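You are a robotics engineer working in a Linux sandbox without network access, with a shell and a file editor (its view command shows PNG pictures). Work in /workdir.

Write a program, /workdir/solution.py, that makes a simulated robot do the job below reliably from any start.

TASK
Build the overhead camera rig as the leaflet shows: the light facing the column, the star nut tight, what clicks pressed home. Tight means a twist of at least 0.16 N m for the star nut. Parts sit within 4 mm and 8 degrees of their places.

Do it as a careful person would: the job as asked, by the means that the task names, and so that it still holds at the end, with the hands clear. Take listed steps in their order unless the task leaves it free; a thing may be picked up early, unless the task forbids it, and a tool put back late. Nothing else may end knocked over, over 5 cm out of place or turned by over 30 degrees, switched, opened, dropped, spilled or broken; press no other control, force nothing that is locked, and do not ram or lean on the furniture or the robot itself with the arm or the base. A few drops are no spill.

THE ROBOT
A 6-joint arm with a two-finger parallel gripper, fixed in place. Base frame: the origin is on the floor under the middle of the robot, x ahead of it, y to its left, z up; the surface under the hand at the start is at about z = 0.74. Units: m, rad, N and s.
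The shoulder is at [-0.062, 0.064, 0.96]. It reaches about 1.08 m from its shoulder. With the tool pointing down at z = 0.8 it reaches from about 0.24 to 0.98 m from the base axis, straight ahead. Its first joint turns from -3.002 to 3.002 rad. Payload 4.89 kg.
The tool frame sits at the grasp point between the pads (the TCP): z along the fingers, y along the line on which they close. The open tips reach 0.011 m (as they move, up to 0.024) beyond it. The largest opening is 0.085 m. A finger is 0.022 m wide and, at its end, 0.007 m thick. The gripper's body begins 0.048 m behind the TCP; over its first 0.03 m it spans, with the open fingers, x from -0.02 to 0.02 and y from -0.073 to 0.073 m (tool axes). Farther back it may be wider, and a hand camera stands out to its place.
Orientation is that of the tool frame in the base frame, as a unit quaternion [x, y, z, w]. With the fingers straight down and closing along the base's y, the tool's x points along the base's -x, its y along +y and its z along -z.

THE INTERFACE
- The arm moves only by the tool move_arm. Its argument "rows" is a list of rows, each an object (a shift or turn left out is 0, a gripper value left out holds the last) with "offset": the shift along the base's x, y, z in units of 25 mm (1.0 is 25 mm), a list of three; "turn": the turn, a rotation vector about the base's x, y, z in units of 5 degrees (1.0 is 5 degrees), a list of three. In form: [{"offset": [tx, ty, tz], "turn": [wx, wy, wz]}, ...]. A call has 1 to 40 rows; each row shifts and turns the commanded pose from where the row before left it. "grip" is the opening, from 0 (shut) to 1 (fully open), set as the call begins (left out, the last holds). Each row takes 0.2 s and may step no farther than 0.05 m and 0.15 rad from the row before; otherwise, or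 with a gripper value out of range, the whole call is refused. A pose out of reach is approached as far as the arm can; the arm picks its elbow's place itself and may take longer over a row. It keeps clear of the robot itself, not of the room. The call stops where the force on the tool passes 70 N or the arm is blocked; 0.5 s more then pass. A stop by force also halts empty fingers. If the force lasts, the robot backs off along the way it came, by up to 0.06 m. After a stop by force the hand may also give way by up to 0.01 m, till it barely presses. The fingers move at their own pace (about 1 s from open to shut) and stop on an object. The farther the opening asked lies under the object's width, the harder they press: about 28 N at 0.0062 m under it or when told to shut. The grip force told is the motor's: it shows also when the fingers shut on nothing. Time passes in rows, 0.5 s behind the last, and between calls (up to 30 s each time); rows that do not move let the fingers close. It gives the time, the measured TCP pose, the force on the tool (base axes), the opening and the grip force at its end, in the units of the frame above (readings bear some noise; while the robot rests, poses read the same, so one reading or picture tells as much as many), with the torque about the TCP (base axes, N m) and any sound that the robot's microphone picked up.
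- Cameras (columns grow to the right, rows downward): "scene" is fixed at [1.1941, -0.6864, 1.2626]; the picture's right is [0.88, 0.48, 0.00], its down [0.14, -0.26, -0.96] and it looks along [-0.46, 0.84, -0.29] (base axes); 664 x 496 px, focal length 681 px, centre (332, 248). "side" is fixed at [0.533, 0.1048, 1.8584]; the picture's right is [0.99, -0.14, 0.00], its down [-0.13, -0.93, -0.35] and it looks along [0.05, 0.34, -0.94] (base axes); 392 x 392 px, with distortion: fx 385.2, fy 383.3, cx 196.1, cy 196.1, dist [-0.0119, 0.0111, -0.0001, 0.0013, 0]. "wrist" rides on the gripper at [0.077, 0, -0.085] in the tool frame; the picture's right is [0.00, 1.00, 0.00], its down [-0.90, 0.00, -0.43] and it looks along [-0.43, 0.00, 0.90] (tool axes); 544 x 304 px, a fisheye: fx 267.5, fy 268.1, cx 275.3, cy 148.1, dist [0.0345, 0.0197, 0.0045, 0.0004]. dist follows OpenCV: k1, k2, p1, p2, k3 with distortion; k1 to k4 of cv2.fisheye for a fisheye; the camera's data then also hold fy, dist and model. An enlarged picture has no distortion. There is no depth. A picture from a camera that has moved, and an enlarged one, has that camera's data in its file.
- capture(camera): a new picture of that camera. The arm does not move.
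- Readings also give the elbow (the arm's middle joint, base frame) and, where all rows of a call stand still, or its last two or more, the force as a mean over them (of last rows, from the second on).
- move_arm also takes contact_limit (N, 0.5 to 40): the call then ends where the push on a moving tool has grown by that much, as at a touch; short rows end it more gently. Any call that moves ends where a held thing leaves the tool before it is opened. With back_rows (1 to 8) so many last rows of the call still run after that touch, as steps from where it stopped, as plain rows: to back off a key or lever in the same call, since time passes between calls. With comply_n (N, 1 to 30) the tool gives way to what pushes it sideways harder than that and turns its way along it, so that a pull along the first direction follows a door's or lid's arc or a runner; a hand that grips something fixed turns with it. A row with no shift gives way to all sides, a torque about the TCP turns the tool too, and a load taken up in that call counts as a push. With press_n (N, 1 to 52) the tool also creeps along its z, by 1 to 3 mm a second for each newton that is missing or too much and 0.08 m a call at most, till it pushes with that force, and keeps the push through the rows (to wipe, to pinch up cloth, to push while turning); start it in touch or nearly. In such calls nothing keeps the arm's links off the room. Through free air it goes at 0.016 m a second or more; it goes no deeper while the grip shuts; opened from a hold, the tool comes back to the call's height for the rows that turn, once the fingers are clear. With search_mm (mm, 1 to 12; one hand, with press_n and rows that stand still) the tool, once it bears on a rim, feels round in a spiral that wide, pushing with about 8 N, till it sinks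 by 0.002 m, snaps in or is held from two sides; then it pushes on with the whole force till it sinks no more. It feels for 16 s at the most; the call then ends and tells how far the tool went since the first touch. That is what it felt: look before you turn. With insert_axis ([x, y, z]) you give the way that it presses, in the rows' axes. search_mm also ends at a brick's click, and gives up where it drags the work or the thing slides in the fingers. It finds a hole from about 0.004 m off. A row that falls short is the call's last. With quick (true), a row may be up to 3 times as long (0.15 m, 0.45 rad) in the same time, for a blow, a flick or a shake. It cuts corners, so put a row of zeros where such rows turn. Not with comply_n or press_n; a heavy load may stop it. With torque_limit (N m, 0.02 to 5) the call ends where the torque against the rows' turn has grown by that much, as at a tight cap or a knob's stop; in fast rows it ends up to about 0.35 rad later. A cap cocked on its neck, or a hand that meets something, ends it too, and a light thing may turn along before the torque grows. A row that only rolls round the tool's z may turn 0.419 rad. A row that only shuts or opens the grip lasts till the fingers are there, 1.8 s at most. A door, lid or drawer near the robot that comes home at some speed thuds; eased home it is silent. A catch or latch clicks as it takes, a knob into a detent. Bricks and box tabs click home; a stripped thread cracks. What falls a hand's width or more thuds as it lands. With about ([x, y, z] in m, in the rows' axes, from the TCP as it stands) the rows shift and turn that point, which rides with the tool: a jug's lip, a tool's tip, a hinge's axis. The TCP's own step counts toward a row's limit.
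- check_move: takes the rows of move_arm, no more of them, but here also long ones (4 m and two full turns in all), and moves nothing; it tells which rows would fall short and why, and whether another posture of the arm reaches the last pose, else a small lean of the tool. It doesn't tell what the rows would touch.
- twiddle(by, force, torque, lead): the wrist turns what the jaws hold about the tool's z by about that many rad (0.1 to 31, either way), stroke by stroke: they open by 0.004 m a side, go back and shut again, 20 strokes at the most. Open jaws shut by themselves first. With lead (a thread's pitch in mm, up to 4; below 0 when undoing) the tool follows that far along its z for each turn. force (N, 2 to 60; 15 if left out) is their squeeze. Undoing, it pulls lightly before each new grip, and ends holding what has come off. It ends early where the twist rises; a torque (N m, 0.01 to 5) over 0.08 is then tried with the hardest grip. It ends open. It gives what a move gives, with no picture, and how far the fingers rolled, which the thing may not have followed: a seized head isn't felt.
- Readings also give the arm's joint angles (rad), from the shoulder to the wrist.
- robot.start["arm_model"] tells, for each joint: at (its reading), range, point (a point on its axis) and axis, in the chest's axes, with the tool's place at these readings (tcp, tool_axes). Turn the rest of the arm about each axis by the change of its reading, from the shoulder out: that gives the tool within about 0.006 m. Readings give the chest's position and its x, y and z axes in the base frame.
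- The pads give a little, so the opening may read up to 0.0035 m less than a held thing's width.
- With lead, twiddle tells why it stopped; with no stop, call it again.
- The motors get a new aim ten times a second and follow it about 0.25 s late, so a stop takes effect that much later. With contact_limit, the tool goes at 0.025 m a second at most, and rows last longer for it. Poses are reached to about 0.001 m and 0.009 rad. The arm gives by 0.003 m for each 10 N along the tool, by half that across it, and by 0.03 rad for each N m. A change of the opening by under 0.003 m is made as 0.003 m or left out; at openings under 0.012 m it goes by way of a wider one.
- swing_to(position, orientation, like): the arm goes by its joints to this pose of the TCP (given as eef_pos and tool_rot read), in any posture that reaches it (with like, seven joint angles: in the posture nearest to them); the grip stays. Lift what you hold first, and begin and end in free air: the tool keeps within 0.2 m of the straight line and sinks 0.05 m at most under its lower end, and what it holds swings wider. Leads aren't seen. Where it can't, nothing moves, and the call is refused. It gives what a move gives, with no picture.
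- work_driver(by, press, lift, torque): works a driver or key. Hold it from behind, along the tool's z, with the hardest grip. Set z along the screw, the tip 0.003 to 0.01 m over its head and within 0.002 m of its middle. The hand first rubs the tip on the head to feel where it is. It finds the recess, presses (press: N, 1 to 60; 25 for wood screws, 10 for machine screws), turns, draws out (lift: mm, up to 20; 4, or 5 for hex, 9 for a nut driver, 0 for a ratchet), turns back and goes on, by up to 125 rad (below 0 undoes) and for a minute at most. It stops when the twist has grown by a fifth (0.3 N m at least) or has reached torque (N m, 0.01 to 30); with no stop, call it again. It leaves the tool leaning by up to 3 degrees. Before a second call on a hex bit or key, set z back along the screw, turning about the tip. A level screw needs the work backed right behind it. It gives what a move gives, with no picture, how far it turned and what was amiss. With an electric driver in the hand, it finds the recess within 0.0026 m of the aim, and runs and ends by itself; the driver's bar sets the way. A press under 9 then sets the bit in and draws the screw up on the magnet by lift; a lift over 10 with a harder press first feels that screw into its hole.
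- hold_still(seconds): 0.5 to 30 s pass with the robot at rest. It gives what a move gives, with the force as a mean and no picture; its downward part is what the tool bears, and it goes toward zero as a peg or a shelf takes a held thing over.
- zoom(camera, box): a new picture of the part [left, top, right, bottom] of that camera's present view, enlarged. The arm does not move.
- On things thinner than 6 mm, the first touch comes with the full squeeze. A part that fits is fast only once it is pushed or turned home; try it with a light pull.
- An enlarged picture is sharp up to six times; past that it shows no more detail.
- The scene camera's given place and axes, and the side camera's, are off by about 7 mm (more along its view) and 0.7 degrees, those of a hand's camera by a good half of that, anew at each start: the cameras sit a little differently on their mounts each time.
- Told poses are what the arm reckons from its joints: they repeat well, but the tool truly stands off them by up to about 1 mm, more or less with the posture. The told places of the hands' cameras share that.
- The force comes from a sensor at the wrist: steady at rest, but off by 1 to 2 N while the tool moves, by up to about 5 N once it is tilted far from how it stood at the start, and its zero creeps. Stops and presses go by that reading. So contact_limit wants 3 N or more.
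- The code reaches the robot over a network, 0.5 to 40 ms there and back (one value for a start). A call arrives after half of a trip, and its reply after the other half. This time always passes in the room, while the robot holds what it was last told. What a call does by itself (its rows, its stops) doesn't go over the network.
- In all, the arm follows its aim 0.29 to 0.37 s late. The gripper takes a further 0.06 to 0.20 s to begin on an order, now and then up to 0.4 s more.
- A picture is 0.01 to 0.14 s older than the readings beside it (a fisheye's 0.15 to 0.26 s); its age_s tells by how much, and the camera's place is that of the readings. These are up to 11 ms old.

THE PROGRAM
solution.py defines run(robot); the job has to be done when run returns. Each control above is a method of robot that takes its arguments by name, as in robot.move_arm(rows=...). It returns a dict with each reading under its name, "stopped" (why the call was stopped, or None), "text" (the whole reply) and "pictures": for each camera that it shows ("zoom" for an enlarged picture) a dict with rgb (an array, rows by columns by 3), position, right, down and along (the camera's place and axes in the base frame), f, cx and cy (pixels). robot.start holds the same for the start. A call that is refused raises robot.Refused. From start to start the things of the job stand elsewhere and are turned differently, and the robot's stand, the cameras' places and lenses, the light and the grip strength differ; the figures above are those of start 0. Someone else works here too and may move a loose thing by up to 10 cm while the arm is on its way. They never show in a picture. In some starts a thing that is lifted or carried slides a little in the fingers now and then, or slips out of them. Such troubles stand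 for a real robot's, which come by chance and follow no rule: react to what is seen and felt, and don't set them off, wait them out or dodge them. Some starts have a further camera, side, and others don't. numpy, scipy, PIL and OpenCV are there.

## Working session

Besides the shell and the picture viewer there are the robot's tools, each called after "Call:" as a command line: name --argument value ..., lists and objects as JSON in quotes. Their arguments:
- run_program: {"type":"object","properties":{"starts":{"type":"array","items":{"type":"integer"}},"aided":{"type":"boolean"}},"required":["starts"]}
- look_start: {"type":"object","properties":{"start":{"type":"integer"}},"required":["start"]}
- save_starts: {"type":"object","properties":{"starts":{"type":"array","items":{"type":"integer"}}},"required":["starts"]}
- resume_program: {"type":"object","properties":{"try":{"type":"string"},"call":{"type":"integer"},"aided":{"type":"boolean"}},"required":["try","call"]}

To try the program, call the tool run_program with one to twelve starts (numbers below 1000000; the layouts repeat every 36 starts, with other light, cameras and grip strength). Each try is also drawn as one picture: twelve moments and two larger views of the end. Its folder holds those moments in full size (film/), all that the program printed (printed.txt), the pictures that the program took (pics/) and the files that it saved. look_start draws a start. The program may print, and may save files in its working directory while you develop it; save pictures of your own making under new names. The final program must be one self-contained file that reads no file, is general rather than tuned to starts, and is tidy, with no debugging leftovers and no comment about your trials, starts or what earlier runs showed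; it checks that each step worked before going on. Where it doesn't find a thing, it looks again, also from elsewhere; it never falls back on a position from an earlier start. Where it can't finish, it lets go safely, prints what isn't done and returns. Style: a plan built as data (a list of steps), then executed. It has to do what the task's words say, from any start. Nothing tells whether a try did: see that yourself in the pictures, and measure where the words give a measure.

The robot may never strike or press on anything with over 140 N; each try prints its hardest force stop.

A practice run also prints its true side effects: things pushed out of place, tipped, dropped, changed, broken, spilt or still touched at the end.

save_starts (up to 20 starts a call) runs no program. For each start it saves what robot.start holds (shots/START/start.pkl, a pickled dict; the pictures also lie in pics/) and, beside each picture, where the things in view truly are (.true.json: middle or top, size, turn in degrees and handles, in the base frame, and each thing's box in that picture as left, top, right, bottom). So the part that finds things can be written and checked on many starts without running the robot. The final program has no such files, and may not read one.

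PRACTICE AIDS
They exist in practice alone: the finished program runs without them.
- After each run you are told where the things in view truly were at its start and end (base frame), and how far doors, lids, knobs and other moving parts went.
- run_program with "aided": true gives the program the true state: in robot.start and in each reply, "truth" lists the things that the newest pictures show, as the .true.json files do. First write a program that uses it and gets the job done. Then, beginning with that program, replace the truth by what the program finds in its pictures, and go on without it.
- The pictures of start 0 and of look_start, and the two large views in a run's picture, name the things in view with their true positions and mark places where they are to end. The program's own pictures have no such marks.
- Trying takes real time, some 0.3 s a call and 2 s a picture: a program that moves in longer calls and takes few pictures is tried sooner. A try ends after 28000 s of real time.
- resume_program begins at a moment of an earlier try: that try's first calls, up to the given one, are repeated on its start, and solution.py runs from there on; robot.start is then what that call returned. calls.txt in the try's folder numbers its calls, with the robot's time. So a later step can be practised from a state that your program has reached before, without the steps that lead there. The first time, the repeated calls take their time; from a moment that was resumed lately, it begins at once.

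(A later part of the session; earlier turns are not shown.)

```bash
        return max([q[0, 5], *blocked[blocked < hand.q[5]] + 0.05]), min([q[-1, 5], *blocked[blocked > hand.q[5]] - 0.05])

    def screw(self, step):
        """Runs the held nut down, stroke by stroke, and tightens it."""
        hand, sixth = self.hand, np.pi / 3
        opening = hand.load.width + 9 * MM
        low, high = self.free_roll(opening)
        total = 0
        for stroke in range(60):
            if high - hand.q[5] > 0.1:
                before = hand.q[5]
                hand.roll(high - hand.q[5], 0.3 if total < 30 else 0.13, PITCH, torque_limit=0.08)
                total += hand.q[5] - before
                _say('total', total, hand.q[5], low, high)
                if hand.stopped:
                    for _ in range(14):
                        hand.roll(0.05, 0.05)
                        _say('tq', hand.q[5], hand.torque)
                        if abs(hand.torque[2]) > 0.42: break
                    return
            hand.grip(opening)
            hand.roll(-np.floor((hand.q[5] - low) / sixth) * sixth, 0.4)
            hand.grip(0)

    def set_aside(self, part, keep_out=Solids()):
        views = self.scout.locate(part)
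        transfer = plan_transfer(self.hand, self.bench, part, None, keep_out, self.setbacks / 2)
        if transfer.cost == np.inf:
            raise Setback(f'the {part.name} cannot be moved out of the way')
        self.take(part, transfer, views)
        self.lift(LIFT)
        self.set_down(transfer.stopover)

    def make_room(self):
        """Draws the stand clear of the wall, if the rig cannot be built where it is."""
        hand, bench = self.hand, self.bench
        for _ in range(5):
            if self.planned_for is not None and STAND.differ(self.planned_for, bench.poses[STAND])[0] < 5 * MM:
                return
            shift = plan_shift(hand, bench)
            if shift is None:
                self.planned_for = bench.poses[STAND]
                return
            goal, swept, blockers = shift
            for part in blockers:
                self.set_aside(part, swept)
            holds, now = holds_of(STAND), bench.poses[STAND]
            here = reach(hand, STAND, now, 0, bench.obstacles(STAND))
            k = (here.costs + reach(hand, STAND, goal, 0, bench.obstacles(*bench.rig)).costs).argmin()
            self.take(STAND, Transfer(0, here.poses[k], holds.widths[k], holds.backs[k], here.q[k], None), [])
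            hand.follow(between(now, goal, np.linspace(0, 1, 26)[1:]) @ inv(hand.load.grip), contact_limit=35)
            self.release()
            bench.poses[STAND], moved = now, bench.poses[STAND]
            bench.move_rig(moved)
            self.scout.measure_stand()

    def clear_for(self, part):
        """Sets aside a neighbour that keeps the fingers from a part."""
        hand, bench = self.hand, self.bench
        T, loose = bench.poses[part], [other for other in bench.poses if other in LOOSE and other not in [part, *bench.rig]]
        for other in sorted(loose, key=lambda other: np.linalg.norm(other.middle(bench.poses[other]) - part.middle(T)))[:3]:
            if reach(hand, part, T, LIFT, bench.obstacles(part, other)).costs.min() < np.inf:
                return self.set_aside(other, part.solids.at(T).grown(0.06))
        raise Setback(f'there is no way to take the {part.name}')

    def advance(self, step):
        """Takes the step's part one move nearer to its seat; adds it to the rig once it is seen to sit."""
        hand, bench, scout, part = self.hand, self.bench, self.scout, step.part
        if not scout.measure_seat(step):
            bench.rig.remove(step.onto) if step.onto is not STAND else None
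            raise Setback(f'the {step.onto.name} is not in its place')
        self.make_room()
        views = scout.locate(part)
        across, height, tilt, turn = scout.misfit(step, bench.poses[part])
        over_seat = across < 0.02 and height < step.depth * MM + HOVER and tilt < 1
        started = over_seat and across < 3 * MM and height < step.depth * MM - MM and max(tilt, turn) < 0.14
        transfer = plan_transfer(hand, bench, part, seat_costs(hand, bench, step), whim=self.setbacks / 2)
        if transfer.cost == np.inf:
            return self.clear_for(part)
        self.take(part, transfer, views)
        hand.sounds = []
        if not started:
            self.lift(max(LIFT, over_seat * (step.depth * MM + HOVER - height)))
            if transfer.stopover is not None:
                return self.set_down(transfer.stopover)
            self.insert(step)
        self.press(step)
        if step.twist:
            self.screw(step)
        self.release()
        if not scout.sits(step, scout.inspect(part)):
            raise Setback(f'the {part.name} does not sit')
        bench.rig.append(part)
        self.setbacks = 0

    def recover(self):
        """Frees the hand after a setback."""
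        hand, bench = self.hand, self.bench
        if not hand.load:
            return
        hand.rest()
        part = hand.load.part
        if not hand.holds_load():
            hand.load = None
            return
        poses, _ = stopovers(hand, bench, part, hand.tool[:3, 3])
        self.set_down(min(poses, key=lambda T: self.placement(T, LIFT)[0]))


def run(robot):
    builder = Builder(robot)
    builder.scout.explore()
    for _ in range(40):
        todo = [step for step in PLAN if step.part not in builder.bench.rig]
        if not todo:
            return
        try:
            builder.advance(todo[0])
        except Setback as setback:
            print(setback)
            builder.setbacks += 1
            if builder.setbacks > 2:
                break
            builder.recover()
    print('not done:', ', '.join(step.part.name for step in todo))
E
python3 - <<'E'
p='/workdir/dev/f_motion.py';s=open(p).read()
s=s.replace('''    def call(self''','''    def require_load(self):
        if not self.holds_load():
            raise Setback(f'the {self.load.part.name} has left the fingers')

    def call(self''')
s=s.replace('''    def roll(self''','''    def withdraw(self, distance):
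        self.slide(shifted(self.tool, -distance * self.tool[:3, 2]), 0.06)

    def spread(self, world):
        """Opens the fingers as far as there is room."""
        openings = np.linspace(self.width, FULL_OPENING, 6)
        gaps = np.array([finger_gap(self.tool, opening, world) for opening in openings])
        self.grip(openings[np.minimum.accumulate(gaps) >= min(gaps[0], 3 * MM)][-1])

    def roll(self''')
open(p,'w').write(s)
p='/workdir/dev/g_bench.py';s=open(p).read()
s=s.replace("def access(hand, tools, width, back, rise, world):","def access(hand, tools, width, back, rise, world, least=0.5 * MM):").replace("keep = (gap > 0.5 * MM)","keep = (gap > least)")
open(p,'w').write(s)
p='/workdir/dev/log.py';s=open(p).read()
s=s.replace("search=_hush(search);","search=_hush(search);sift=_hush(sift);")
a=s.index("        if isinstance(r,Grasp)");b=s.index("        return r\n    setattr")
s=s[:a]+"""        if name in('sits','measure_seat'): _say('  ',name,r,*([np.array(self.misfit(a[0],self.bench.poses[a[0].part]))*(1e3,1e3,57.3,57.3)] if name=='sits' else []))
        elif name=='identify': _say('   poses',{p.name[:4]:(p.middle(T)/MM).round().astype(int).tolist() for p,T in self.poses.items()})
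        elif name in('insert','press'): _say('   height',round(self.height(a[0])/MM,1),self.hand.sounds)
"""+s[b:]
a=s.index("for _n in dir(Builder)");b=s.index("_trace(Bench")
s=s[:a]+"""for _n in 'take set_down insert press screw set_aside clear_for advance recover'.split(): _trace(Builder,_n)
for _n in 'explore look_around locate measure_stand measure_seat sits'.split(): _trace(Scout,_n)
_pt=plan_transfer
def plan_transfer(hand,bench,part,*a,**k):
    r=_pt(hand,bench,part,*a,**k)
    _say('   transfer',part.name,round(r.cost,2),'w',r.width,'z',r.hold[:3,2],'at',r.hold[:3,3]/MM,'q',r.q,'stop',None if r.stopover is None else ((inv(bench.table)@r.stopover)[:3,3]/MM,r.stopover[2,:3]));return r
_ps=plan_shift
def plan_shift(hand,bench):
    r=_ps(hand,bench)
    if r: d=inv(bench.table)@r[0];e=inv(bench.table)@bench.poses[STAND];_say('   shift',e[:2,3]/MM,np.degrees(np.arctan2(e[1,0],e[0,0])).round(),'->',d[:2,3]/MM,np.degrees(np.arctan2(d[1,0],d[0,0])).round(),[p.name for p in r[2]])
    return r
_lv=light_vote
def light_vote(*a): r=_lv(*a);_say('   light vote',round(r,2));return r
_cl=Scout.check_load
def _check(self,*a):
    g=self.hand.load.grip;_quiet[0]+=1
    try: v=_cl(self,*a)
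    finally: _quiet[0]-=1
    h=self.hand;refine(h.load.part,h.tool@h.load.grip,[v],self.bench.hiders(),FINE[-1:],leeway(.01,.01))
    _say('   load moved',(h.load.part.middle(h.load.grip)-h.load.part.middle(g))/MM,np.degrees(rotvec(h.load.grip[:3,:3]@g[:3,:3].T)));return v
Scout.check_load=_check
"""+s[b:]
open(p,'w').write(s)
E
cat > dev/t5.py <<'E'
from lib import *
class H(Hand):
    def __init__(s): s.arm=Arm(pickle.load(open('shots/0/start.pkl','rb')));s.q=np.array([.7,.3,1.6,1.8,1.57,0]);s.rng=np.random.default_rng(0)
PART={p.name:p for p in LOOSE+BOARDS+[STAND]}
for d in sys.argv[1:]:
    if not os.path.exists(d+'/poses.pkl'):
        eye,V,C,table,T=load_survey(d);eye.error,S,table=pickle.load(open(d+'/cal.pkl','rb'));rng=np.random.default_rng(0)
        bench=Bench(levelled(table),np.array([.06,0,.96]));bench.poses[STAND]=S
        for board in BOARDS:
            fits = search(board, V, bench.feet(0.012), rng, bench.hiders(), count=4)
            bench.poses[board] = refine(board, levelled(fits[0].pose), V, bench.hiders(), tie=FLAT).pose
        bench.identify(LOOSE,V,bench.feet(),rng)
        if light_vote(bench.poses[LIGHT],V,bench.hiders(LIGHT))<0: bench.poses[LIGHT]=bench.poses[LIGHT]@turned(Z,180)
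        pickle.dump((bench.table,{p.name:T for p,T in bench.poses.items()}),open(d+'/poses.pkl','wb'))
    table,P=pickle.load(open(d+'/poses.pkl','rb'));bench=Bench(table,np.array([.06,0,.96]));bench.poses={PART[n]:T for n,T in P.items()}
    h=H();t=time.time();out=[d[14:],f'Lx{bench.poses[LIGHT][2,0]:.0f}'];r=plan_shift(h,bench)
    if r:
        g=inv(table)@r[0];e=inv(table)@bench.poses[STAND];out.append(f'shift {(g-e)[:2,3]/MM} {np.degrees(rotvec(g[:3,:3]@e[:3,:3].T)[2]):.0f} {[p.name for p in r[2]]}');bench.move_rig(r[0])
    for step in PLAN:
        o=step.part.name[:4]
        for k in range(4):
            tr=plan_transfer(h,bench,step.part,seat_costs(h,bench,step));o+=f' {tr.cost:.1f}'
            if tr.stopover is None: break
            bench.poses[step.part]=tr.stopover;o+='>'
        out.append(o+(f'({tr.width*1e3:.0f})' if step.part is LIGHT else ''));bench.poses[step.part]=bench.seat(step);bench.rig.append(step.part)
    print(' '.join(out),f'{time.time()-t:.0f}s',flush=True)
E
ls -d runs/009* runs/010* | xargs -P2 -n7 python3 dev/t5.py 2>&1 | tail -30
```

```text
0 Lx1 blac 0.2 silv 0.2 boom 1.7 star 1.0 coun 0.8 came 0.4 batt 1.6 micr 2.6 wind 0.4 ligh 8.3> 3.0(20) 6s
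17 Lx1 shift [  0. -30.] 0 [] blac 0.2 silv 0.4 boom 1.5 star 0.9 coun 1.4 came 2.7 batt 1.8 micr 4.0 wind 0.5 ligh 9.1> 4.8(56) 18s
12 Lx1 blac 0.2 silv 0.4 boom 1.8 star inf coun 1.6 came 0.6 batt 1.7 micr 9.8> 3.0 wind 0.6 ligh 13.3> 8.7> 3.2(20) 22s
18 Lx-0 shift [ -0. -60.] -0 [] blac 0.1 silv 0.2 boom 1.5 star 0.9 coun 0.7 came 3.5> 1.3 batt 1.6 micr 4.3 wind 0.4 ligh 3.1> 0.8(20) 15s
1 Lx1 blac 0.2 silv 0.2 boom inf star 0.7 coun 0.4 came inf batt 1.7 micr 2.9 wind 0.5 ligh 8.8> 3.0(20) 8s
2 Lx1 blac 0.2 silv 0.5 boom 1.3 star 4.7> 0.9 coun 1.7 came 0.4 batt 1.6 micr 3.0 wind 2.1 ligh 13.5> 8.3> 3.0(20) 16s
13 Lx1 blac 0.1 silv 0.2 boom 1.4 star 4.7> 0.8 coun 0.4 came 1.4 batt 2.1 micr 3.4 wind 0.4 ligh 11.0> 4.3> 1.0(20) 17s
3 Lx1 blac 0.1 silv 0.5 boom 1.3 star 3.9> 0.8 coun 1.0 came 3.8> 1.3 batt 1.6 micr 3.0 wind 2.9 ligh 8.3> 3.0(20) 14s
14 Lx1 blac 0.2 silv 0.2 boom 2.0 star 0.5 coun 1.9 came 1.8 batt 2.1 micr 3.5 wind 0.4 ligh 7.5> 0.3(20) 10s
48 Lx1 blac 0.2 silv 0.4 boom 1.8 star 7.5> 0.9 coun 1.5 came 0.6 batt 1.7 micr inf wind 0.6 ligh 13.2> 8.7> 3.2(20) 17s
15 Lx1 blac 0.2 silv 0.5 boom 1.7 star 0.8 coun 0.5 came 4.3> 1.3 batt 1.6 micr 3.0 wind 1.4 ligh 7.6> 3.0(20) 8s
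5 Lx1 shift [0. 0.] 14 [] blac 0.1 silv 0.2 boom 2.1 star 6.1> 0.9 coun 0.9 came 0.4 batt 1.6 micr 3.0 wind 0.3 ligh 11.1> 6.6> 1.0(20) 18s
16 Lx1 blac 0.1 silv 0.2 boom 1.5 star inf coun 0.9 came 0.4 batt 1.6 micr 8.8> 2.8 wind inf ligh inf(20) 18s
7 Lx1 shift [  0. -60.] 0 [] blac 0.3 silv 0.2 boom 2.2 star 7.6> 0.8 coun 1.6 came 3.8> 1.3 batt 2.6 micr 3.4 wind 0.2 ligh 4.2(56) 20s
```

```bash
cd /workdir && ls && ls dev runs && wc -l dev/*.py && cat dev/mk.sh dev/head.py dev/a_geo.py dev/b_arm.py
```

```text
dev
mont.py
pics
runs
shots
solution.py
start0
t2.py
tl.py
dev:
a_geo.py
b_arm.py
c_shape.py
d_parts.py
e_vision.py
f_motion.py
fd2.py
fd3.py
fitdims.py
g_bench.py
h_plan.py
head.py
i_eyes.py
j_job.py
k0.py
lg.sh
lib.py
log.py
mk.sh
old_job.txt
ortho.py
q.py
run_survey.py
sh.py
t1.py
t2.py
t3.py
t4.py
t5.py
v1.py
v2.py
x1.py
x2.py
xbase.py

runs:
002_start0
003_start6
004_start0
005_start4
006_start4
007_start18
007_start4
009_start0
009_start12
010_start1
010_start13
010_start14
010_start15
010_start16
010_start17
010_start18
010_start2
010_start3
010_start48
010_start5
010_start7
011_start0
011_start2
011_start4
012_start0
012_start4
013_start0
013_start4
014_start0
015_start0
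016_start4
016_start5
016_start7
    79 dev/a_geo.py
    88 dev/b_arm.py
   160 dev/c_shape.py
   176 dev/d_parts.py
   353 dev/e_vision.py
   232 dev/f_motion.py
    17 dev/fd2.py
    22 dev/fd3.py
   123 dev/fitdims.py
   151 dev/g_bench.py
   108 dev/h_plan.py
    11 dev/head.py
   195 dev/i_eyes.py
   268 dev/j_job.py
    17 dev/k0.py
    29 dev/lib.py
    84 dev/log.py
    38 dev/ortho.py
    19 dev/q.py
    38 dev/run_survey.py
    17 dev/sh.py
     6 dev/t1.py
    11 dev/t2.py
    17 dev/t3.py
    23 dev/t4.py
    26 dev/t5.py
    23 dev/v1.py
    18 dev/v2.py
    63 dev/x1.py
    18 dev/x2.py
    44 dev/xbase.py
  2474 total
#!/bin/bash
cd /workdir; (cat dev/head.py dev/[a-j]_*.py; for f in "$@"; do echo "import time,pickle"; cat $f; done) > solution.py; python3 -c "import ast;ast.parse(open('solution.py').read())"; wc -l solution.py
"""Builds the overhead camera rig: finds each part with the hand camera, seats it, and checks that it sits."""
import re
from collections import namedtuple
from copy import copy
from functools import cache, cached_property

import cv2
import numpy as np
from scipy.spatial.transform import Rotation


# ---------------------------------------------------------------- geometry

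MM = 0.001
X, Y, Z = np.eye(3)


def unit(v):
    v = np.asarray(v, float)
    return v / (np.linalg.norm(v, axis=-1, keepdims=True) + 1e-12)


def pose(rot=None, at=(0, 0, 0)):
    """4x4 transform(s) from rotation matrices and positions."""
    rot, at = np.eye(3) if rot is None else np.asarray(rot), np.asarray(at, float)
    T = np.zeros(np.broadcast_shapes(rot.shape[:-2], at.shape[:-1]) + (4, 4))
    T[..., :3, :3], T[..., :3, 3], T[..., 3, 3] = rot, at, 1
    return T


def spin(axis, angle):
    """Rotation matrix (or matrices) about an axis."""
    vec = np.asarray(angle, float)[..., None] * np.asarray(axis, float)
    size = np.linalg.norm(vec, axis=-1)[..., None, None]
    cross = np.cross(np.eye(3), vec[..., None, :])
    return np.eye(3) + np.sinc(size / np.pi) * cross + np.sinc(size / 2 / np.pi) ** 2 / 2 * cross @ cross


def turned(axis, degrees):
    return pose(spin(axis, np.radians(degrees)))


def shifted(T, offset):
    T = np.array(T)
    T[..., :3, 3] += offset
    return T


def inv(T):
    rot = np.swapaxes(T[..., :3, :3], -1, -2)
    return pose(rot, -np.einsum('...ij,...j->...i', rot, T[..., :3, 3]))


def carry(T, points):
    """Points (n, 3) through one transform, or through a stack of them."""
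    return points @ np.swapaxes(T[..., :3, :3], -1, -2) + T[..., None, :3, 3]


def rotvec(rot):
    return Rotation.from_matrix(rot).as_rotvec()


def nudged(T, step):
    """T moved by a small step (shift, turn) given in its own axes."""
    return T @ pose(Rotation.from_rotvec(step[3:]).as_matrix(), step[:3])


def apart(A, B):
    """Distance and angle between two poses."""
    return np.linalg.norm(A[:3, 3] - B[:3, 3]), np.linalg.norm(rotvec(A[:3, :3] @ B[:3, :3].T))


def frame(z, x_hint):
    """Rotation with the given z axis and its x axis as near the hint as it can be."""
    z = unit(z)
    x = unit(x_hint - z * np.sum(z * x_hint, axis=-1, keepdims=True))
    return np.stack(np.broadcast_arrays(x, np.cross(z, x), z), axis=-1)


def grid(xs, ys, zs):
    return np.stack(np.meshgrid(xs, ys, zs), axis=-1).reshape(-1, 3)


def ramp(values, low, high):
    return np.clip((values - low) / (high - low), 0, 1)


def angle_between(a, b):
    return np.arccos(np.clip(np.sum(unit(a) * unit(b), axis=-1), -1, 1))

# ---------------------------------------------------------------- the arm

UPPER_ARM, FOREARM, WRIST_SIDE, WRIST_STEP, HAND_LENGTH = 0.425, 0.392, 0.134, 0.100, 0.242
TOOL_AT_ZERO = np.array([[-1., 0, 0], [0, 0, 1], [0, 1, 0]])
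FULL_OPENING = 0.085


def tip_reach(opening):
    """How far the finger tips stand beyond the TCP at an opening."""
    return 0.024 - 0.05715 + np.sqrt(0.05715 ** 2 - np.maximum(np.asarray(opening) / 2 - 0.0062, 0) ** 2)


def finger_balls(opening):
    """The fingers and their links as balls (x, y, z, radius) in the tool frame."""
    half, tip = opening / 2 / MM, tip_reach(opening) / MM
    balls = [(x, half + 3.5, tip - z, 3.5) for x in (-8, 0, 8) for z in (3, 9, 16, 24, 32)]
    balls += [(x, half + 9.5, tip - z, 4.5) for x in (-3.5, 3.5) for z in (10, 17, 25, 33)]
    balls += [(x, half + y, tip - z, 8) for x in (-7, 7) for y, z in ((9, 44), (25, 51))]
    knee, hip = np.array([half + 25, tip - 51]), np.array([55 + half * 0.28, -65 - half * 0.55])
    balls += [(x, *(knee + (hip - knee) * t), 9) for x in (-10, 10) for t in (0.35, 0.7, 1)]
    balls += [(x, 13 + (half - 4) * t, -78 + (tip + 34) * t, 8) for x in (-11, 11) for t in (0.4, 0.7)]
    balls = np.array(balls) * MM
    return np.vstack([balls, balls * (1, -1, 1, 1)])


HAND_BALLS = MM * np.array(
    [(0, y, -66, 17) for y in (-14, 0, 14)] + [(0, y, -87, 22) for y in (-40, -20, 0, 20, 40)]
    + [(0, 0, z, 41) for z in range(-125, -200, -20)] + [(0, 0, z, 52) for z in range(-210, -280, -20)]
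    + [(-42, 0, z, 20) for z in (-98, -112)] + [(83, 0, -102, 23), (58, 0, -117, 12)])


class Arm:
    """Closed-form kinematics of the six joints."""

    def __init__(self, start):
        model = start['arm_model']
        self.base = np.add(start['chest position'], model['point'][0])
        self.low, self.high = np.delete(model['range'], 2, axis=0).T

    def links(self, q):
        """Tool pose, and the elbow, the two wrist points and the sideways axis."""
        q = np.asarray(q)
        heading, bend = spin(Z, q[..., 0]), q[..., 1] + q[..., 2]
        ahead, side = heading[..., 0], heading[..., 1]
        elbow = self.base + UPPER_ARM * (np.sin(q[..., 1:2]) * ahead + np.cos(q[..., 1:2]) * Z)
        wrist = elbow + FOREARM * (np.sin(bend)[..., None] * ahead + np.cos(bend)[..., None] * Z)
        pitched = heading @ spin(Y, bend - q[..., 3])
        centre = wrist + WRIST_SIDE * side + WRIST_STEP * pitched[..., 0]
        rot = pitched @ spin(X, -q[..., 4]) @ spin(Y, q[..., 5]) @ TOOL_AT_ZERO
        return pose(rot, centre + HAND_LENGTH * rot[..., 2]), elbow, wrist, centre, side

    def tool(self, q):
        return self.links(q)[0]

    def joints(self, T, flip):
        """Joint angles for tool poses with the wrist on one side (flip = 1 or -1); NaN out of reach."""
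        w = T[..., :3, 3] - HAND_LENGTH * T[..., :3, 2] - self.base
        radius = np.hypot(w[..., 0], w[..., 1])
        with np.errstate(invalid='ignore'):
            q0 = np.arctan2(w[..., 1], w[..., 0]) - np.arcsin(WRIST_SIDE / radius)
            M = spin(Z, -np.nan_to_num(q0)) @ T[..., :3, :3] @ TOOL_AT_ZERO.T
            q4 = flip * np.arccos(np.clip(M[..., 1, 1], -1, 1))
            pitch = np.arctan2(-flip * M[..., 0, 1], -flip * M[..., 2, 1])
            q5 = np.arctan2(-flip * M[..., 1, 0], flip * M[..., 1, 2])
            out = np.sqrt(radius ** 2 - WRIST_SIDE ** 2) - WRIST_STEP * np.cos(pitch)
            up = w[..., 2] + WRIST_STEP * np.sin(pitch)
            q2 = np.arccos((out ** 2 + up ** 2 - UPPER_ARM ** 2 - FOREARM ** 2) / (2 * UPPER_ARM * FOREARM))
            q1 = np.arctan2(out, up) - np.arctan2(FOREARM * np.sin(q2), UPPER_ARM + FOREARM * np.cos(q2))
            q3 = (q1 + q2 - pitch - self.low[3] + 0.1) % (2 * np.pi) + self.low[3] - 0.1
        return np.stack([q0, q1, q2, q3, q4, q5], axis=-1)

    def slack(self, q):
        """How far a posture is from joint ends and from singular postures (rad); negative if it cannot be used."""
        ends = np.minimum(q - self.low, self.high - q).min(axis=-1) - 0.03
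        straight = np.minimum(q[..., 2] - 0.25, np.abs(np.sin(q[..., 4])) - 0.25)
        return np.nan_to_num(np.minimum(ends, straight), nan=-1)

    def balls(self, q):
        """Balls (..., n, 4) that cover the forearm, the wrist and the hand's body."""
        T, elbow, wrist, centre, side = self.links(q)
        corner = wrist + WRIST_SIDE * side
        chain = [(elbow + (wrist - elbow) * t, 0.07 - 0.012 * t) for t in np.linspace(0, 1, 9)]
        chain += [(wrist + side * s, 0.058) for s in (-0.035, 0.035, 0.07, 0.1)]
        chain += [(corner + (centre - corner) * t, 0.055) for t in (-0.3, 0.1, 0.45, 0.75)]
        centres = np.concatenate([np.stack([c for c, _ in chain], axis=-2), carry(T, HAND_BALLS[:, :3])], axis=-2)
        radii = np.r_[[r for _, r in chain], HAND_BALLS[:, 3]]
        return np.concatenate([centres, np.broadcast_to(radii[:, None], centres.shape[:-1] + (1,))], axis=-1)
```

```bash
cd /workdir && cat dev/c_shape.py dev/d_parts.py
```

```text
# ---------------------------------------------------------------- shapes

class Solids:
    """Boxes and upright cylinders, each with its own pose, for distances and lines of sight."""

    def __init__(self, poses=(), halves=(), rounds=()):
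        self.poses, self.halves = np.reshape(poses, (-1, 4, 4)), np.reshape(halves, (-1, 3))
        self.rounds = np.asarray(rounds, bool)

    @staticmethod
    def box(low, high):
        low, high = np.asarray(low, float), np.asarray(high, float)
        return Solids(pose(None, (low + high) / 2), (high - low) / 2, [False])

    def __add__(self, other):
        return Solids(*(np.concatenate([getattr(self, k), getattr(other, k)]) for k in ('poses', 'halves', 'rounds')))

    def at(self, T):
        return Solids(T @ self.poses, self.halves, self.rounds)

    def grown(self, margin):
        return Solids(self.poses, self.halves + margin, self.rounds)

    def distance(self, points, reach=0.1):
        """Signed distance of points (..., 3) to the nearest solid, capped at reach."""
        flat = points.reshape(-1, 3)
        nearest = np.full(len(flat), reach)
        low, high = flat.min(axis=0) - reach, flat.max(axis=0) + reach
        for T, half, is_round in zip(self.poses, self.halves, self.rounds):
            span = np.abs(T[:3, :3]) @ half
            if (T[:3, 3] - span > high).any() or (T[:3, 3] + span < low).any():
                continue
            x, y, z = np.abs(T[:3, :3].T @ flat.T - (T[:3, 3] @ T[:3, :3])[:, None])
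            a, c = (np.hypot(x, y) if is_round else x) - half[0], z - half[2]
            b = np.full_like(a, -1) if is_round else y - half[1]
            outside = np.sqrt(np.maximum(a, 0) ** 2 + np.maximum(b, 0) ** 2 + np.maximum(c, 0) ** 2)
            np.minimum(nearest, outside + np.minimum(np.maximum(np.maximum(a, b), c), 0), out=nearest)
        return nearest.reshape(points.shape[:-1])

    def between(self, point, radius, eyes):
        """The solids that may stand between a ball and any of the eyes."""
        if not len(self.poses):
            return self
        sights = np.linspace(point, eyes, 20).reshape(-1, 3)
        outside = np.maximum(np.abs(carry(inv(self.poses), sights)) - self.halves[:, None], 0)
        near = np.linalg.norm(outside, axis=-1).min(axis=1) < radius
        return Solids(self.poses[near], self.halves[near], self.rounds[near])

    def hide(self, points, eye):
        """Which points (n, 3) are hidden from the eye."""
        if not len(self.poses) or not len(points):
            return np.zeros(len(points), bool)
        back = inv(self.poses)
        start = carry(back, points)
        ray = carry(back, eye[None]) - start
        ray[np.abs(ray) < 1e-9] = 1e-9
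        a, b = (-self.halves[:, None] - start) / ray, (self.halves[:, None] - start) / ray
        enter, leave = np.minimum(a, b).max(axis=-1), np.maximum(a, b).min(axis=-1)
        if self.rounds.any():
            s, r = start[self.rounds, :, :2], ray[self.rounds, :, :2]
            rr = (r * r).sum(axis=-1)
            middle = -(s * r).sum(axis=-1) / rr
            square = middle ** 2 - ((s * s).sum(axis=-1) - self.halves[self.rounds, :1] ** 2) / rr
            chord = np.where(square > 0, np.sqrt(np.abs(square)), -1)
            enter[self.rounds] = np.maximum(enter[self.rounds], middle - chord)
            leave[self.rounds] = np.minimum(leave[self.rounds], middle + chord)
        return (np.maximum(enter, 0) < np.minimum(leave, 1)).any(axis=0)


def oblong(length, width, radius=0):
    """Outline of a rectangle, as a function of how far it is drawn in."""
    corners = np.array([(1, 1), (-1, 1), (-1, -1), (1, -1)])
    if not radius:
        return lambda inset: corners * (np.array([length, width]) / 2 - inset)
    a = np.radians(np.arange(4)[:, None] * 90 + np.linspace(0, 90, 5)).ravel()
    centres = np.repeat(corners * (np.array([length, width]) / 2 - radius), 5, axis=0)
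    return lambda inset: centres + max(radius - inset, 0.01) * np.c_[np.cos(a), np.sin(a)]


def disc(diameter, lobe=0):
    """Outline of a circle or, with lobes, of a six-pointed star knob."""
    a = np.linspace(0, 2 * np.pi, 72 if lobe else 40, endpoint=False)
    return lambda inset: (diameter / 2 - inset + lobe * (np.cos(6 * a) - 1))[:, None] * np.c_[np.cos(a), np.sin(a)]


def straight(bottom, top, bevel_bottom=0, bevel_top=0):
    """Profile [(inset, z)] of a straight piece with bevelled ends."""
    return ([(bevel_bottom, bottom)] if bevel_bottom else []) + [(0, bottom + abs(bevel_bottom))] \
        + [(0, top - abs(bevel_top))] + ([(bevel_top, top)] if bevel_top else [])


def rounded(bottom, top, radius):
    """Profile of a piece with rounded ends."""
    arc = [(radius * (1 - np.sin(a)), radius * (1 - np.cos(a))) for a in np.linspace(0, np.pi / 2, 5)]
    return [(i, bottom + z) for i, z in arc] + [(i, top - z) for i, z in arc[::-1]]


def sweep(outline, profile, at):
    """An outline drawn along a profile, both in mm: its rings of corners and the normals of its faces."""
    rings = MM * np.array([np.c_[outline(inset) + at, np.full(len(outline(0)), z)] for inset, z in profile])
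    along = np.roll(rings, -1, axis=1) - rings
    return rings, unit(np.cross(along[:-1] + along[1:], rings[1:] - rings[:-1]))


def ring_edges(rings, below, above, lift, bright=0):
    """Edges as rows of: both ends, both faces' normals, a step into free air, the bright side if known."""
    fields = np.broadcast_arrays(rings, np.roll(rings, -1, axis=1), below, above, lift, bright)
    return np.stack(fields, axis=2).reshape(-1, 6, 3)


class Piece:
    """A solid piece of one colour."""
    gap = Solids()

    def __init__(self, colour, outline, profile, at=(0, 0)):
        self.colour = colour
        self.rings, self.faces = rings, faces = sweep(outline, profile, at)
        cap = np.broadcast_to(Z, faces[:1].shape)
        below, above, beside = np.concatenate([-cap, faces]), np.concatenate([faces, cap]), np.roll(faces, 1, axis=1)
        upright = np.stack([rings[:-1], rings[1:], beside, faces, unit(beside + faces) * MM, 0 * faces], axis=2)
        self.edges = np.concatenate([ring_edges(rings, below, above, unit(below + above) * MM), upright.reshape(-1, 6, 3)])
        low, high = rings.min(axis=(0, 1)), rings.max(axis=(0, 1))
        radii = np.linalg.norm(outline(0), axis=1) * MM
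        is_round = len(radii) > 20
        half = np.r_[[radii.max()] * 2, (high - low)[2] / 2] if is_round else (high - low) / 2
        self.solid = Solids(pose(None, (low + high) / 2), half, [is_round])
        self.core = Solids(self.solid.poses, half - 0.2 * MM - is_round * np.ptp(radii) * (X + Y), [is_round])
        cut = max(inset for inset, _ in profile) * MM
        self.core.halves -= 0.45 * cut * np.array([1, 1, 0.3])

    def triangles(self):
        """The surface as triangles (n, 3, 3) that turn anticlockwise seen from outside."""
        ends = self.rings[[0, -1]].mean(axis=1, keepdims=True) + 0 * self.rings[:1]
        here = np.concatenate([ends[:1], self.rings, ends[1:]])
        onward = np.roll(here, -1, axis=1)
        halves = [(here[:-1], onward[:-1], onward[1:]), (here[:-1], onward[1:], here[1:])]
        return np.concatenate([np.stack(corners, axis=2).reshape(-1, 3, 3) for corners in halves])


class Mouth:
    """The rim of a hole that opens upward (way = 1) or downward (way = -1) at height z."""
    colour = None

    def __init__(self, outline, z, bevel=0, at=(0, 0), way=1):
        profile = [(0, z - way * (bevel + 1)), (0, z - way * bevel)] + ([(-bevel, z)] if bevel else [])
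        rings, faces = sweep(outline, profile, at)
        faces = np.concatenate([-way * faces, np.broadcast_to(way * Z, faces[:1].shape)])
        self.edges = ring_edges(rings[1:], faces[:-1], faces[1:], Z * ((z + way) * MM - rings[1:, :, 2:]))
        self.gap = Solids(pose(None, rings[-1].mean(axis=0)), np.ptp(rings[-1], axis=0) / 2 + Z * MM, [len(rings[0]) > 20])


class Line:
    """A bright line drawn on a level face."""
    colour, gap = None, Solids()

    def __init__(self, outline, z, width, at=(0, 0)):
        rings, outward = sweep(outline, [(0, z), (0, z + 1)], at)
        rings = sweep(outline, [(-width / 2, z), (width / 2, z)], at)[0]
        self.edges = ring_edges(rings, Z, Z, Z * MM, np.concatenate([-outward, outward]))

# ---------------------------------------------------------------- the parts

COLOURS = BLACK, SLATE, METAL, WHITE, RED, BLUE, YELLOW, PINE, TEAK = range(1, 10)
UPRIGHT, INVERTED = np.eye(3), spin(X, np.pi)
ON_FRONT, ON_BACK, ON_SIDE = spin(Y, -np.pi / 2), spin(Y, np.pi / 2), spin(X, np.pi / 2)


def sphere_points(count):
    z = 1 - (2 * np.arange(count) + 1) / count
    turn = np.arange(count) * np.pi * (3 - np.sqrt(5))
    return np.c_[np.sqrt(1 - z * z) * np.cos(turn), np.sqrt(1 - z * z) * np.sin(turn), z]


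def spread(weights, count):
    """Indices of `count` items, picked evenly by weight."""
    total = np.cumsum(weights)
    return np.searchsorted(total, (np.arange(count) + 0.5) / count * total[-1])


class Part:
    """A thing's shape in its own frame, z up as assembled.

    turns: how many equal turns about z leave it the same; rests: the ways it can lie;
    holds: (middle in mm, closing axis, width in mm) of the places where the pads may take it, the best first;
    reversible: it looks the same either way up; squash: for a soft part, how far (mm) the pads may press it in.
    """
    DIRECTIONS = sphere_points(400)
    SKETCH_EDGES, SKETCH_SKIN = 48, 24

    def __init__(self, name, pieces, turns=1, rests=(UPRIGHT,), holds=(), spacing=1.5, reversible=False, squash=0):
        self.name, self.turns, self.rests, self.holds = name, turns, rests, holds
        self.reversible, self.squash = reversible, squash * MM
        self.symmetries = pose(spin(Z, np.arange(turns) * 2 * np.pi / turns))
        bodies = [piece for piece in pieces if piece.colour]
        self.solids = sum((piece.solid for piece in bodies), Solids())
        self.core = sum((piece.core for piece in bodies), Solids())
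        self.corners = np.concatenate([piece.rings.reshape(-1, 3) for piece in bodies])
        self.centre = (self.corners.min(axis=0) + self.corners.max(axis=0)) / 2
        self.radius = np.linalg.norm(self.corners - self.centre, axis=1).max()
        self._sample_edges(np.concatenate([piece.edges for piece in pieces]), spacing * MM)
        self._sample_skin(bodies, sum((piece.gap for piece in pieces), Solids()))
        self.hull = np.concatenate([self.skin[::6], self.corners[::1 + len(self.corners) // 100]])
        self.sketched = np.zeros(len(self.DIRECTIONS), bool)
        self.sketch_points = np.zeros((len(self.DIRECTIONS), 2 * self.SKETCH_EDGES + self.SKETCH_SKIN, 3), np.float32)
        self.sketch_colours = np.zeros((len(self.DIRECTIONS), self.SKETCH_SKIN), int)

    def _sample_edges(self, edges, spacing):
        lengths = np.linalg.norm(edges[:, 1] - edges[:, 0], axis=1)
        total = np.cumsum(lengths)
        along = np.arange(spacing / 2, total[-1], spacing)
        which = np.searchsorted(total, along)
        start, end, self.left, self.right, self.lift, self.bright = edges[which].transpose(1, 0, 2)
        self.tangents = unit(end - start)
        self.points = end - self.tangents * (total[which] - along)[:, None]
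        self.creased = ((self.left * self.right).sum(axis=1) < 0.87) | self.bright.any(axis=1)

    def _sample_skin(self, bodies, gaps):
        meshes = [piece.triangles() for piece in bodies]
        colours = np.repeat([piece.colour for piece in bodies], [len(mesh) for mesh in meshes])
        mesh = np.concatenate(meshes)
        areas = np.cross(mesh[:, 1] - mesh[:, 0], mesh[:, 2] - mesh[:, 0])
        which = spread(np.linalg.norm(areas, axis=1), 600)
        points = np.einsum('ni,nij->nj', np.random.default_rng(0).dirichlet([1, 1, 1], len(which)), mesh[which])
        normals = unit(areas[which])
        bare = (self.core.distance(points + normals * MM) > 0) & (gaps.distance(points) > 0)
        self.skin, self.normals, self.colours = points[bare], normals[bare], colours[which][bare]

    def seen_edges(self, eye):
        """Indices of the edge points that show from the eye, and which of them lie on the outline."""
        sight = eye - self.points
        left, right = (sight * self.left).sum(axis=1) > 0, (sight * self.right).sum(axis=1) > 0
        seen = np.flatnonzero((left != right) | (left & self.creased))
        seen = seen[~self.core.hide(self.points[seen] + self.lift[seen] / 2, eye)]
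        return seen, (left != right)[seen] | self.bright[seen].any(axis=1)

    def seen_skin(self, eye):
        """Indices of the surface points that show from the eye, and how squarely they face it."""
        facing = (unit(eye - self.skin) * self.normals).sum(axis=1)
        seen = np.flatnonzero(facing > 0.05)
        seen = seen[~self.core.hide(self.skin[seen] + self.normals[seen] * MM, eye)]
        return seen, facing[seen]

    def sketches(self, eyes):
        """For each eye: edge points, the same moved along their edges, surface points; and the latter's colours."""
        nearest = (unit(eyes - self.centre) @ self.DIRECTIONS.T).argmax(axis=1)
        for k in np.unique(nearest[~self.sketched[nearest]]):
            eye = self.centre + self.DIRECTIONS[k] * max(0.35, 2 * self.radius)
            seen, outline = self.seen_edges(eye)
            length = np.linalg.norm(np.cross(self.tangents[seen], self.DIRECTIONS[k]), axis=1)
            edges = seen[spread(length * np.where(outline, 1, 0.4), self.SKETCH_EDGES)]
            seen, facing = self.seen_skin(eye)
            skin = seen[spread(facing, self.SKETCH_SKIN)]
            self.sketch_points[k] = np.r_[self.points[edges], self.points[edges] + self.tangents[edges] * MM, self.skin[skin]]
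            self.sketch_colours[k], self.sketched[k] = self.colours[skin], True
        return self.sketch_points[nearest], self.sketch_colours[nearest]

    def laid(self, rot, foot):
        """Poses with these rotations whose middle is over `foot` and whose lowest point is level with it."""
        at = foot - rot @ self.centre
        at[..., 2] = foot[..., 2] - (rot[..., 2, :] @ self.hull.T).min(axis=-1)
        return pose(rot, at)

    def middle(self, T):
        return carry(T, self.centre[None])[..., 0, :]

    def righted(self, T):
        """For a part that is the same either way up, the pose in which it is upright."""
        return T @ pose(INVERTED, self.centre - INVERTED @ self.centre) if self.reversible and T[2, 2] < 0 else T

    def aligned(self, T, other):
        """Of the poses in which the part looks as at T, the one turned most like the other pose."""
        if self.turns == ROUND:
            return pose(frame(T[:3, 2], other[:3, 0]), T[:3, 3])
        equals = T @ self.symmetries
        return equals[(equals[:, :3, 0] @ other[:3, 0]).argmax()]

    def differ(self, A, B):
        """How far two poses are apart in place and in turn, the part's symmetry allowed for."""
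        turn = Rotation.from_matrix(A[:3, :3].T @ B[:3, :3] @ self.symmetries[:, :3, :3]).magnitude().min()
        return np.linalg.norm(self.middle(A) - self.middle(B)), angle_between(A[:3, 2], B[:3, 2]) if self.turns == ROUND else turn


def socket(colour, outline, hole, bottom, top, bevel, at):
    return [Piece(colour, outline, straight(bottom, top, 0, 0.5), at), Mouth(hole, top, bevel, at)]


ROUND, TABLE_HEIGHT = 24, 0.74
TABLE = Part('table', [Piece(TEAK, oblong(970, 340), straight(-2, 0), (0, -150))], spacing=6)
COLUMN_BOARD = Part('column board', [Piece(PINE, oblong(250, 240), straight(0, 8, 0, 0.5))]
                    + socket(PINE, oblong(35, 35), oblong(25, 25), 8, 16, 0, (-50, 80))
                    + socket(PINE, oblong(35, 35), oblong(25, 25), 8, 16, 0, (50, 80)), spacing=3)
CAMERA_BOARD = Part('camera board', [Piece(PINE, oblong(240, 240), straight(0, 8, 0, 0.5))]
                    + socket(PINE, disc(44), disc(34), 8, 16, 0, (-63, 79))
                    + socket(PINE, oblong(27, 27), oblong(17, 17), 8, 16, 0, (66, 79)), spacing=3)
STAND = Part('stand', [Piece(SLATE, oblong(260, 180), straight(0, 18, 0.6, 0.6)), Line(oblong(95.5, 71.5), 18, 1.7, (25, 0))]
             + socket(BLACK, oblong(36.8, 36.8), oblong(22.7, 22.7), 18, 44, 2, (-95, 0))
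             + socket(BLACK, oblong(28.8, 28.8), oblong(14.7, 14.7), 18, 34, 2, (95, 55)),
             holds=[(at, axis, width) for at, width in (((-95, 0, 35), 36.8), ((95, 55, 29), 28.8)) for axis in (X, Y)], spacing=2)
BLACK_COLUMN = Part('black column', [Piece(BLACK, oblong(22, 22), straight(0, 95)),
                                     Piece(METAL, oblong(15, 15), straight(95, 116, 0, 2))],
                    4, (UPRIGHT, ON_SIDE), [(76 * Z, X, 22), (58 * Z, X, 22)])
SILVER_COLUMN = Part('silver column', [Piece(METAL, oblong(22, 22), straight(0, 65)), Mouth(oblong(15.7, 15.7), 0, 2, way=-1),
                                       Piece(METAL, oblong(15, 15), straight(65, 85, 0, 2)),
                                       Piece(METAL, disc(5.7), straight(85, 100, 0, 1))],
                     4, (UPRIGHT, ON_SIDE), [(48 * Z, X, 22), (34 * Z, X, 22)])
BOOM = Part('boom', [Piece(RED, oblong(32, 32), straight(0, 19.6)), Mouth(oblong(15.8, 15.8), 20),
                     Piece(RED, oblong(70, 24), straight(0, 13.6), (-51, 0)),
                     Piece(RED, oblong(72, 24), straight(0, 13.6), (52, 0)),
                     Piece(METAL, disc(10), straight(14, 54, 0, 1.2), (-66, 0)),
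                     Piece(METAL, disc(8), straight(14, 27, 0, 1.2), (57, 0)),
                     Piece(RED, disc(68), straight(0, 13.6), (120, 0)), Mouth(disc(32.4), 14, 2.5, (120, 0)),
                     Piece(RED, oblong(24, 4), straight(14, 22), (120, 25)),
                     Piece(RED, oblong(24, 4), straight(14, 22), (120, -25))],
            1, (UPRIGHT, ON_SIDE, ON_SIDE.T, INVERTED), [(10 * Z, Y, 32), (16.5 * Z, X, 32), ((33, 0, 7), Y, 24)], spacing=2)
NUT = Part('star nut', [Piece(BLACK, disc(34, lobe=1.15), straight(7.4, 20, 0, 1.5)), Piece(BLACK, disc(18), straight(0, 7.4)),
                        Mouth(disc(6.3), 20), Mouth(disc(6), 0, 1, way=-1)],
           6, (UPRIGHT, INVERTED, spin(X, 0.8)), [(14 * Z, Y, 33), (10 * Z, Z, 20)], spacing=1)
WEIGHT = Part('counterweight', [Piece(METAL, disc(48), straight(0, 28, 1, 1)), Mouth(disc(10.6), 28, 2),
                                Mouth(disc(10.6), 0, 2, way=-1)],
              ROUND, (UPRIGHT, ON_SIDE), [(15 * Z, X, 47.5), (14 * Z, Z, 28)], reversible=True)
CAMERA = Part('camera', [Piece(BLACK, oblong(54, 44, 2.7), rounded(24.5, 58.5, 2.7)), Piece(BLACK, disc(31.7), straight(0, 24.5, 1.5))]
              + [Piece(BLACK, oblong(45, 3), straight(58.5, 63), (0, y)) for y in (-17.6, 17.6)]
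              + [Piece(BLACK, oblong(3, 24), straight(58.5, 63), (x, 0)) for x in (-22.8, 22.8)],
              2, (UPRIGHT, ON_SIDE, ON_FRONT, INVERTED), [(43 * Z, X, 54), (45 * Z, Y, 44), (31.5 * Z, Z, 60)])
BATTERY = Part('battery', [Piece(YELLOW, oblong(42, 30), straight(0, 22, 0, 1))],
               2, (UPRIGHT, ON_SIDE, ON_FRONT), [(14 * Z, Y, 30), (14 * Z, X, 42), (11 * Z, Z, 22)], spacing=1, reversible=True)
MICROPHONE = Part('microphone', [Piece(METAL, disc(22), straight(0, 40, 0.6, 0.6)), Piece(BLACK, disc(16), straight(40, 60, 0, 2)),
                                 Mouth(disc(8.3), 0, 2, way=-1)],
                  ROUND, (ON_SIDE, UPRIGHT, INVERTED), [(27 * Z, X, 22), (20 * Z, X, 22), (30 * Z, Z, 60)], spacing=1)
WINDSCREEN = Part('windscreen', [Piece(BLUE, disc(36), [(0, 0), (0, 30), (7.3, 40.5)]), Mouth(disc(16.6), 0, 2, way=-1)],
                  ROUND, (UPRIGHT, ON_SIDE, INVERTED), [(19 * Z, X, 36), (20 * Z, Z, 40)], squash=4)
LIGHT = Part('light', [Piece(WHITE, oblong(20, 56, 3), rounded(45, 85, 3)), Piece(BLACK, oblong(14, 14), straight(0, 45))],
             1, (ON_FRONT, UPRIGHT, ON_SIDE, INVERTED, ON_BACK), [(65 * Z, X, 20), (65 * Z, Y, 56), (31 * Z, Y, 14), (31 * Z, X, 14)])
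BOARDS = [COLUMN_BOARD, CAMERA_BOARD]
LOOSE = [BOOM, WINDSCREEN, BATTERY, LIGHT, CAMERA, BLACK_COLUMN, WEIGHT, MICROPHONE, NUT, SILVER_COLUMN]
```

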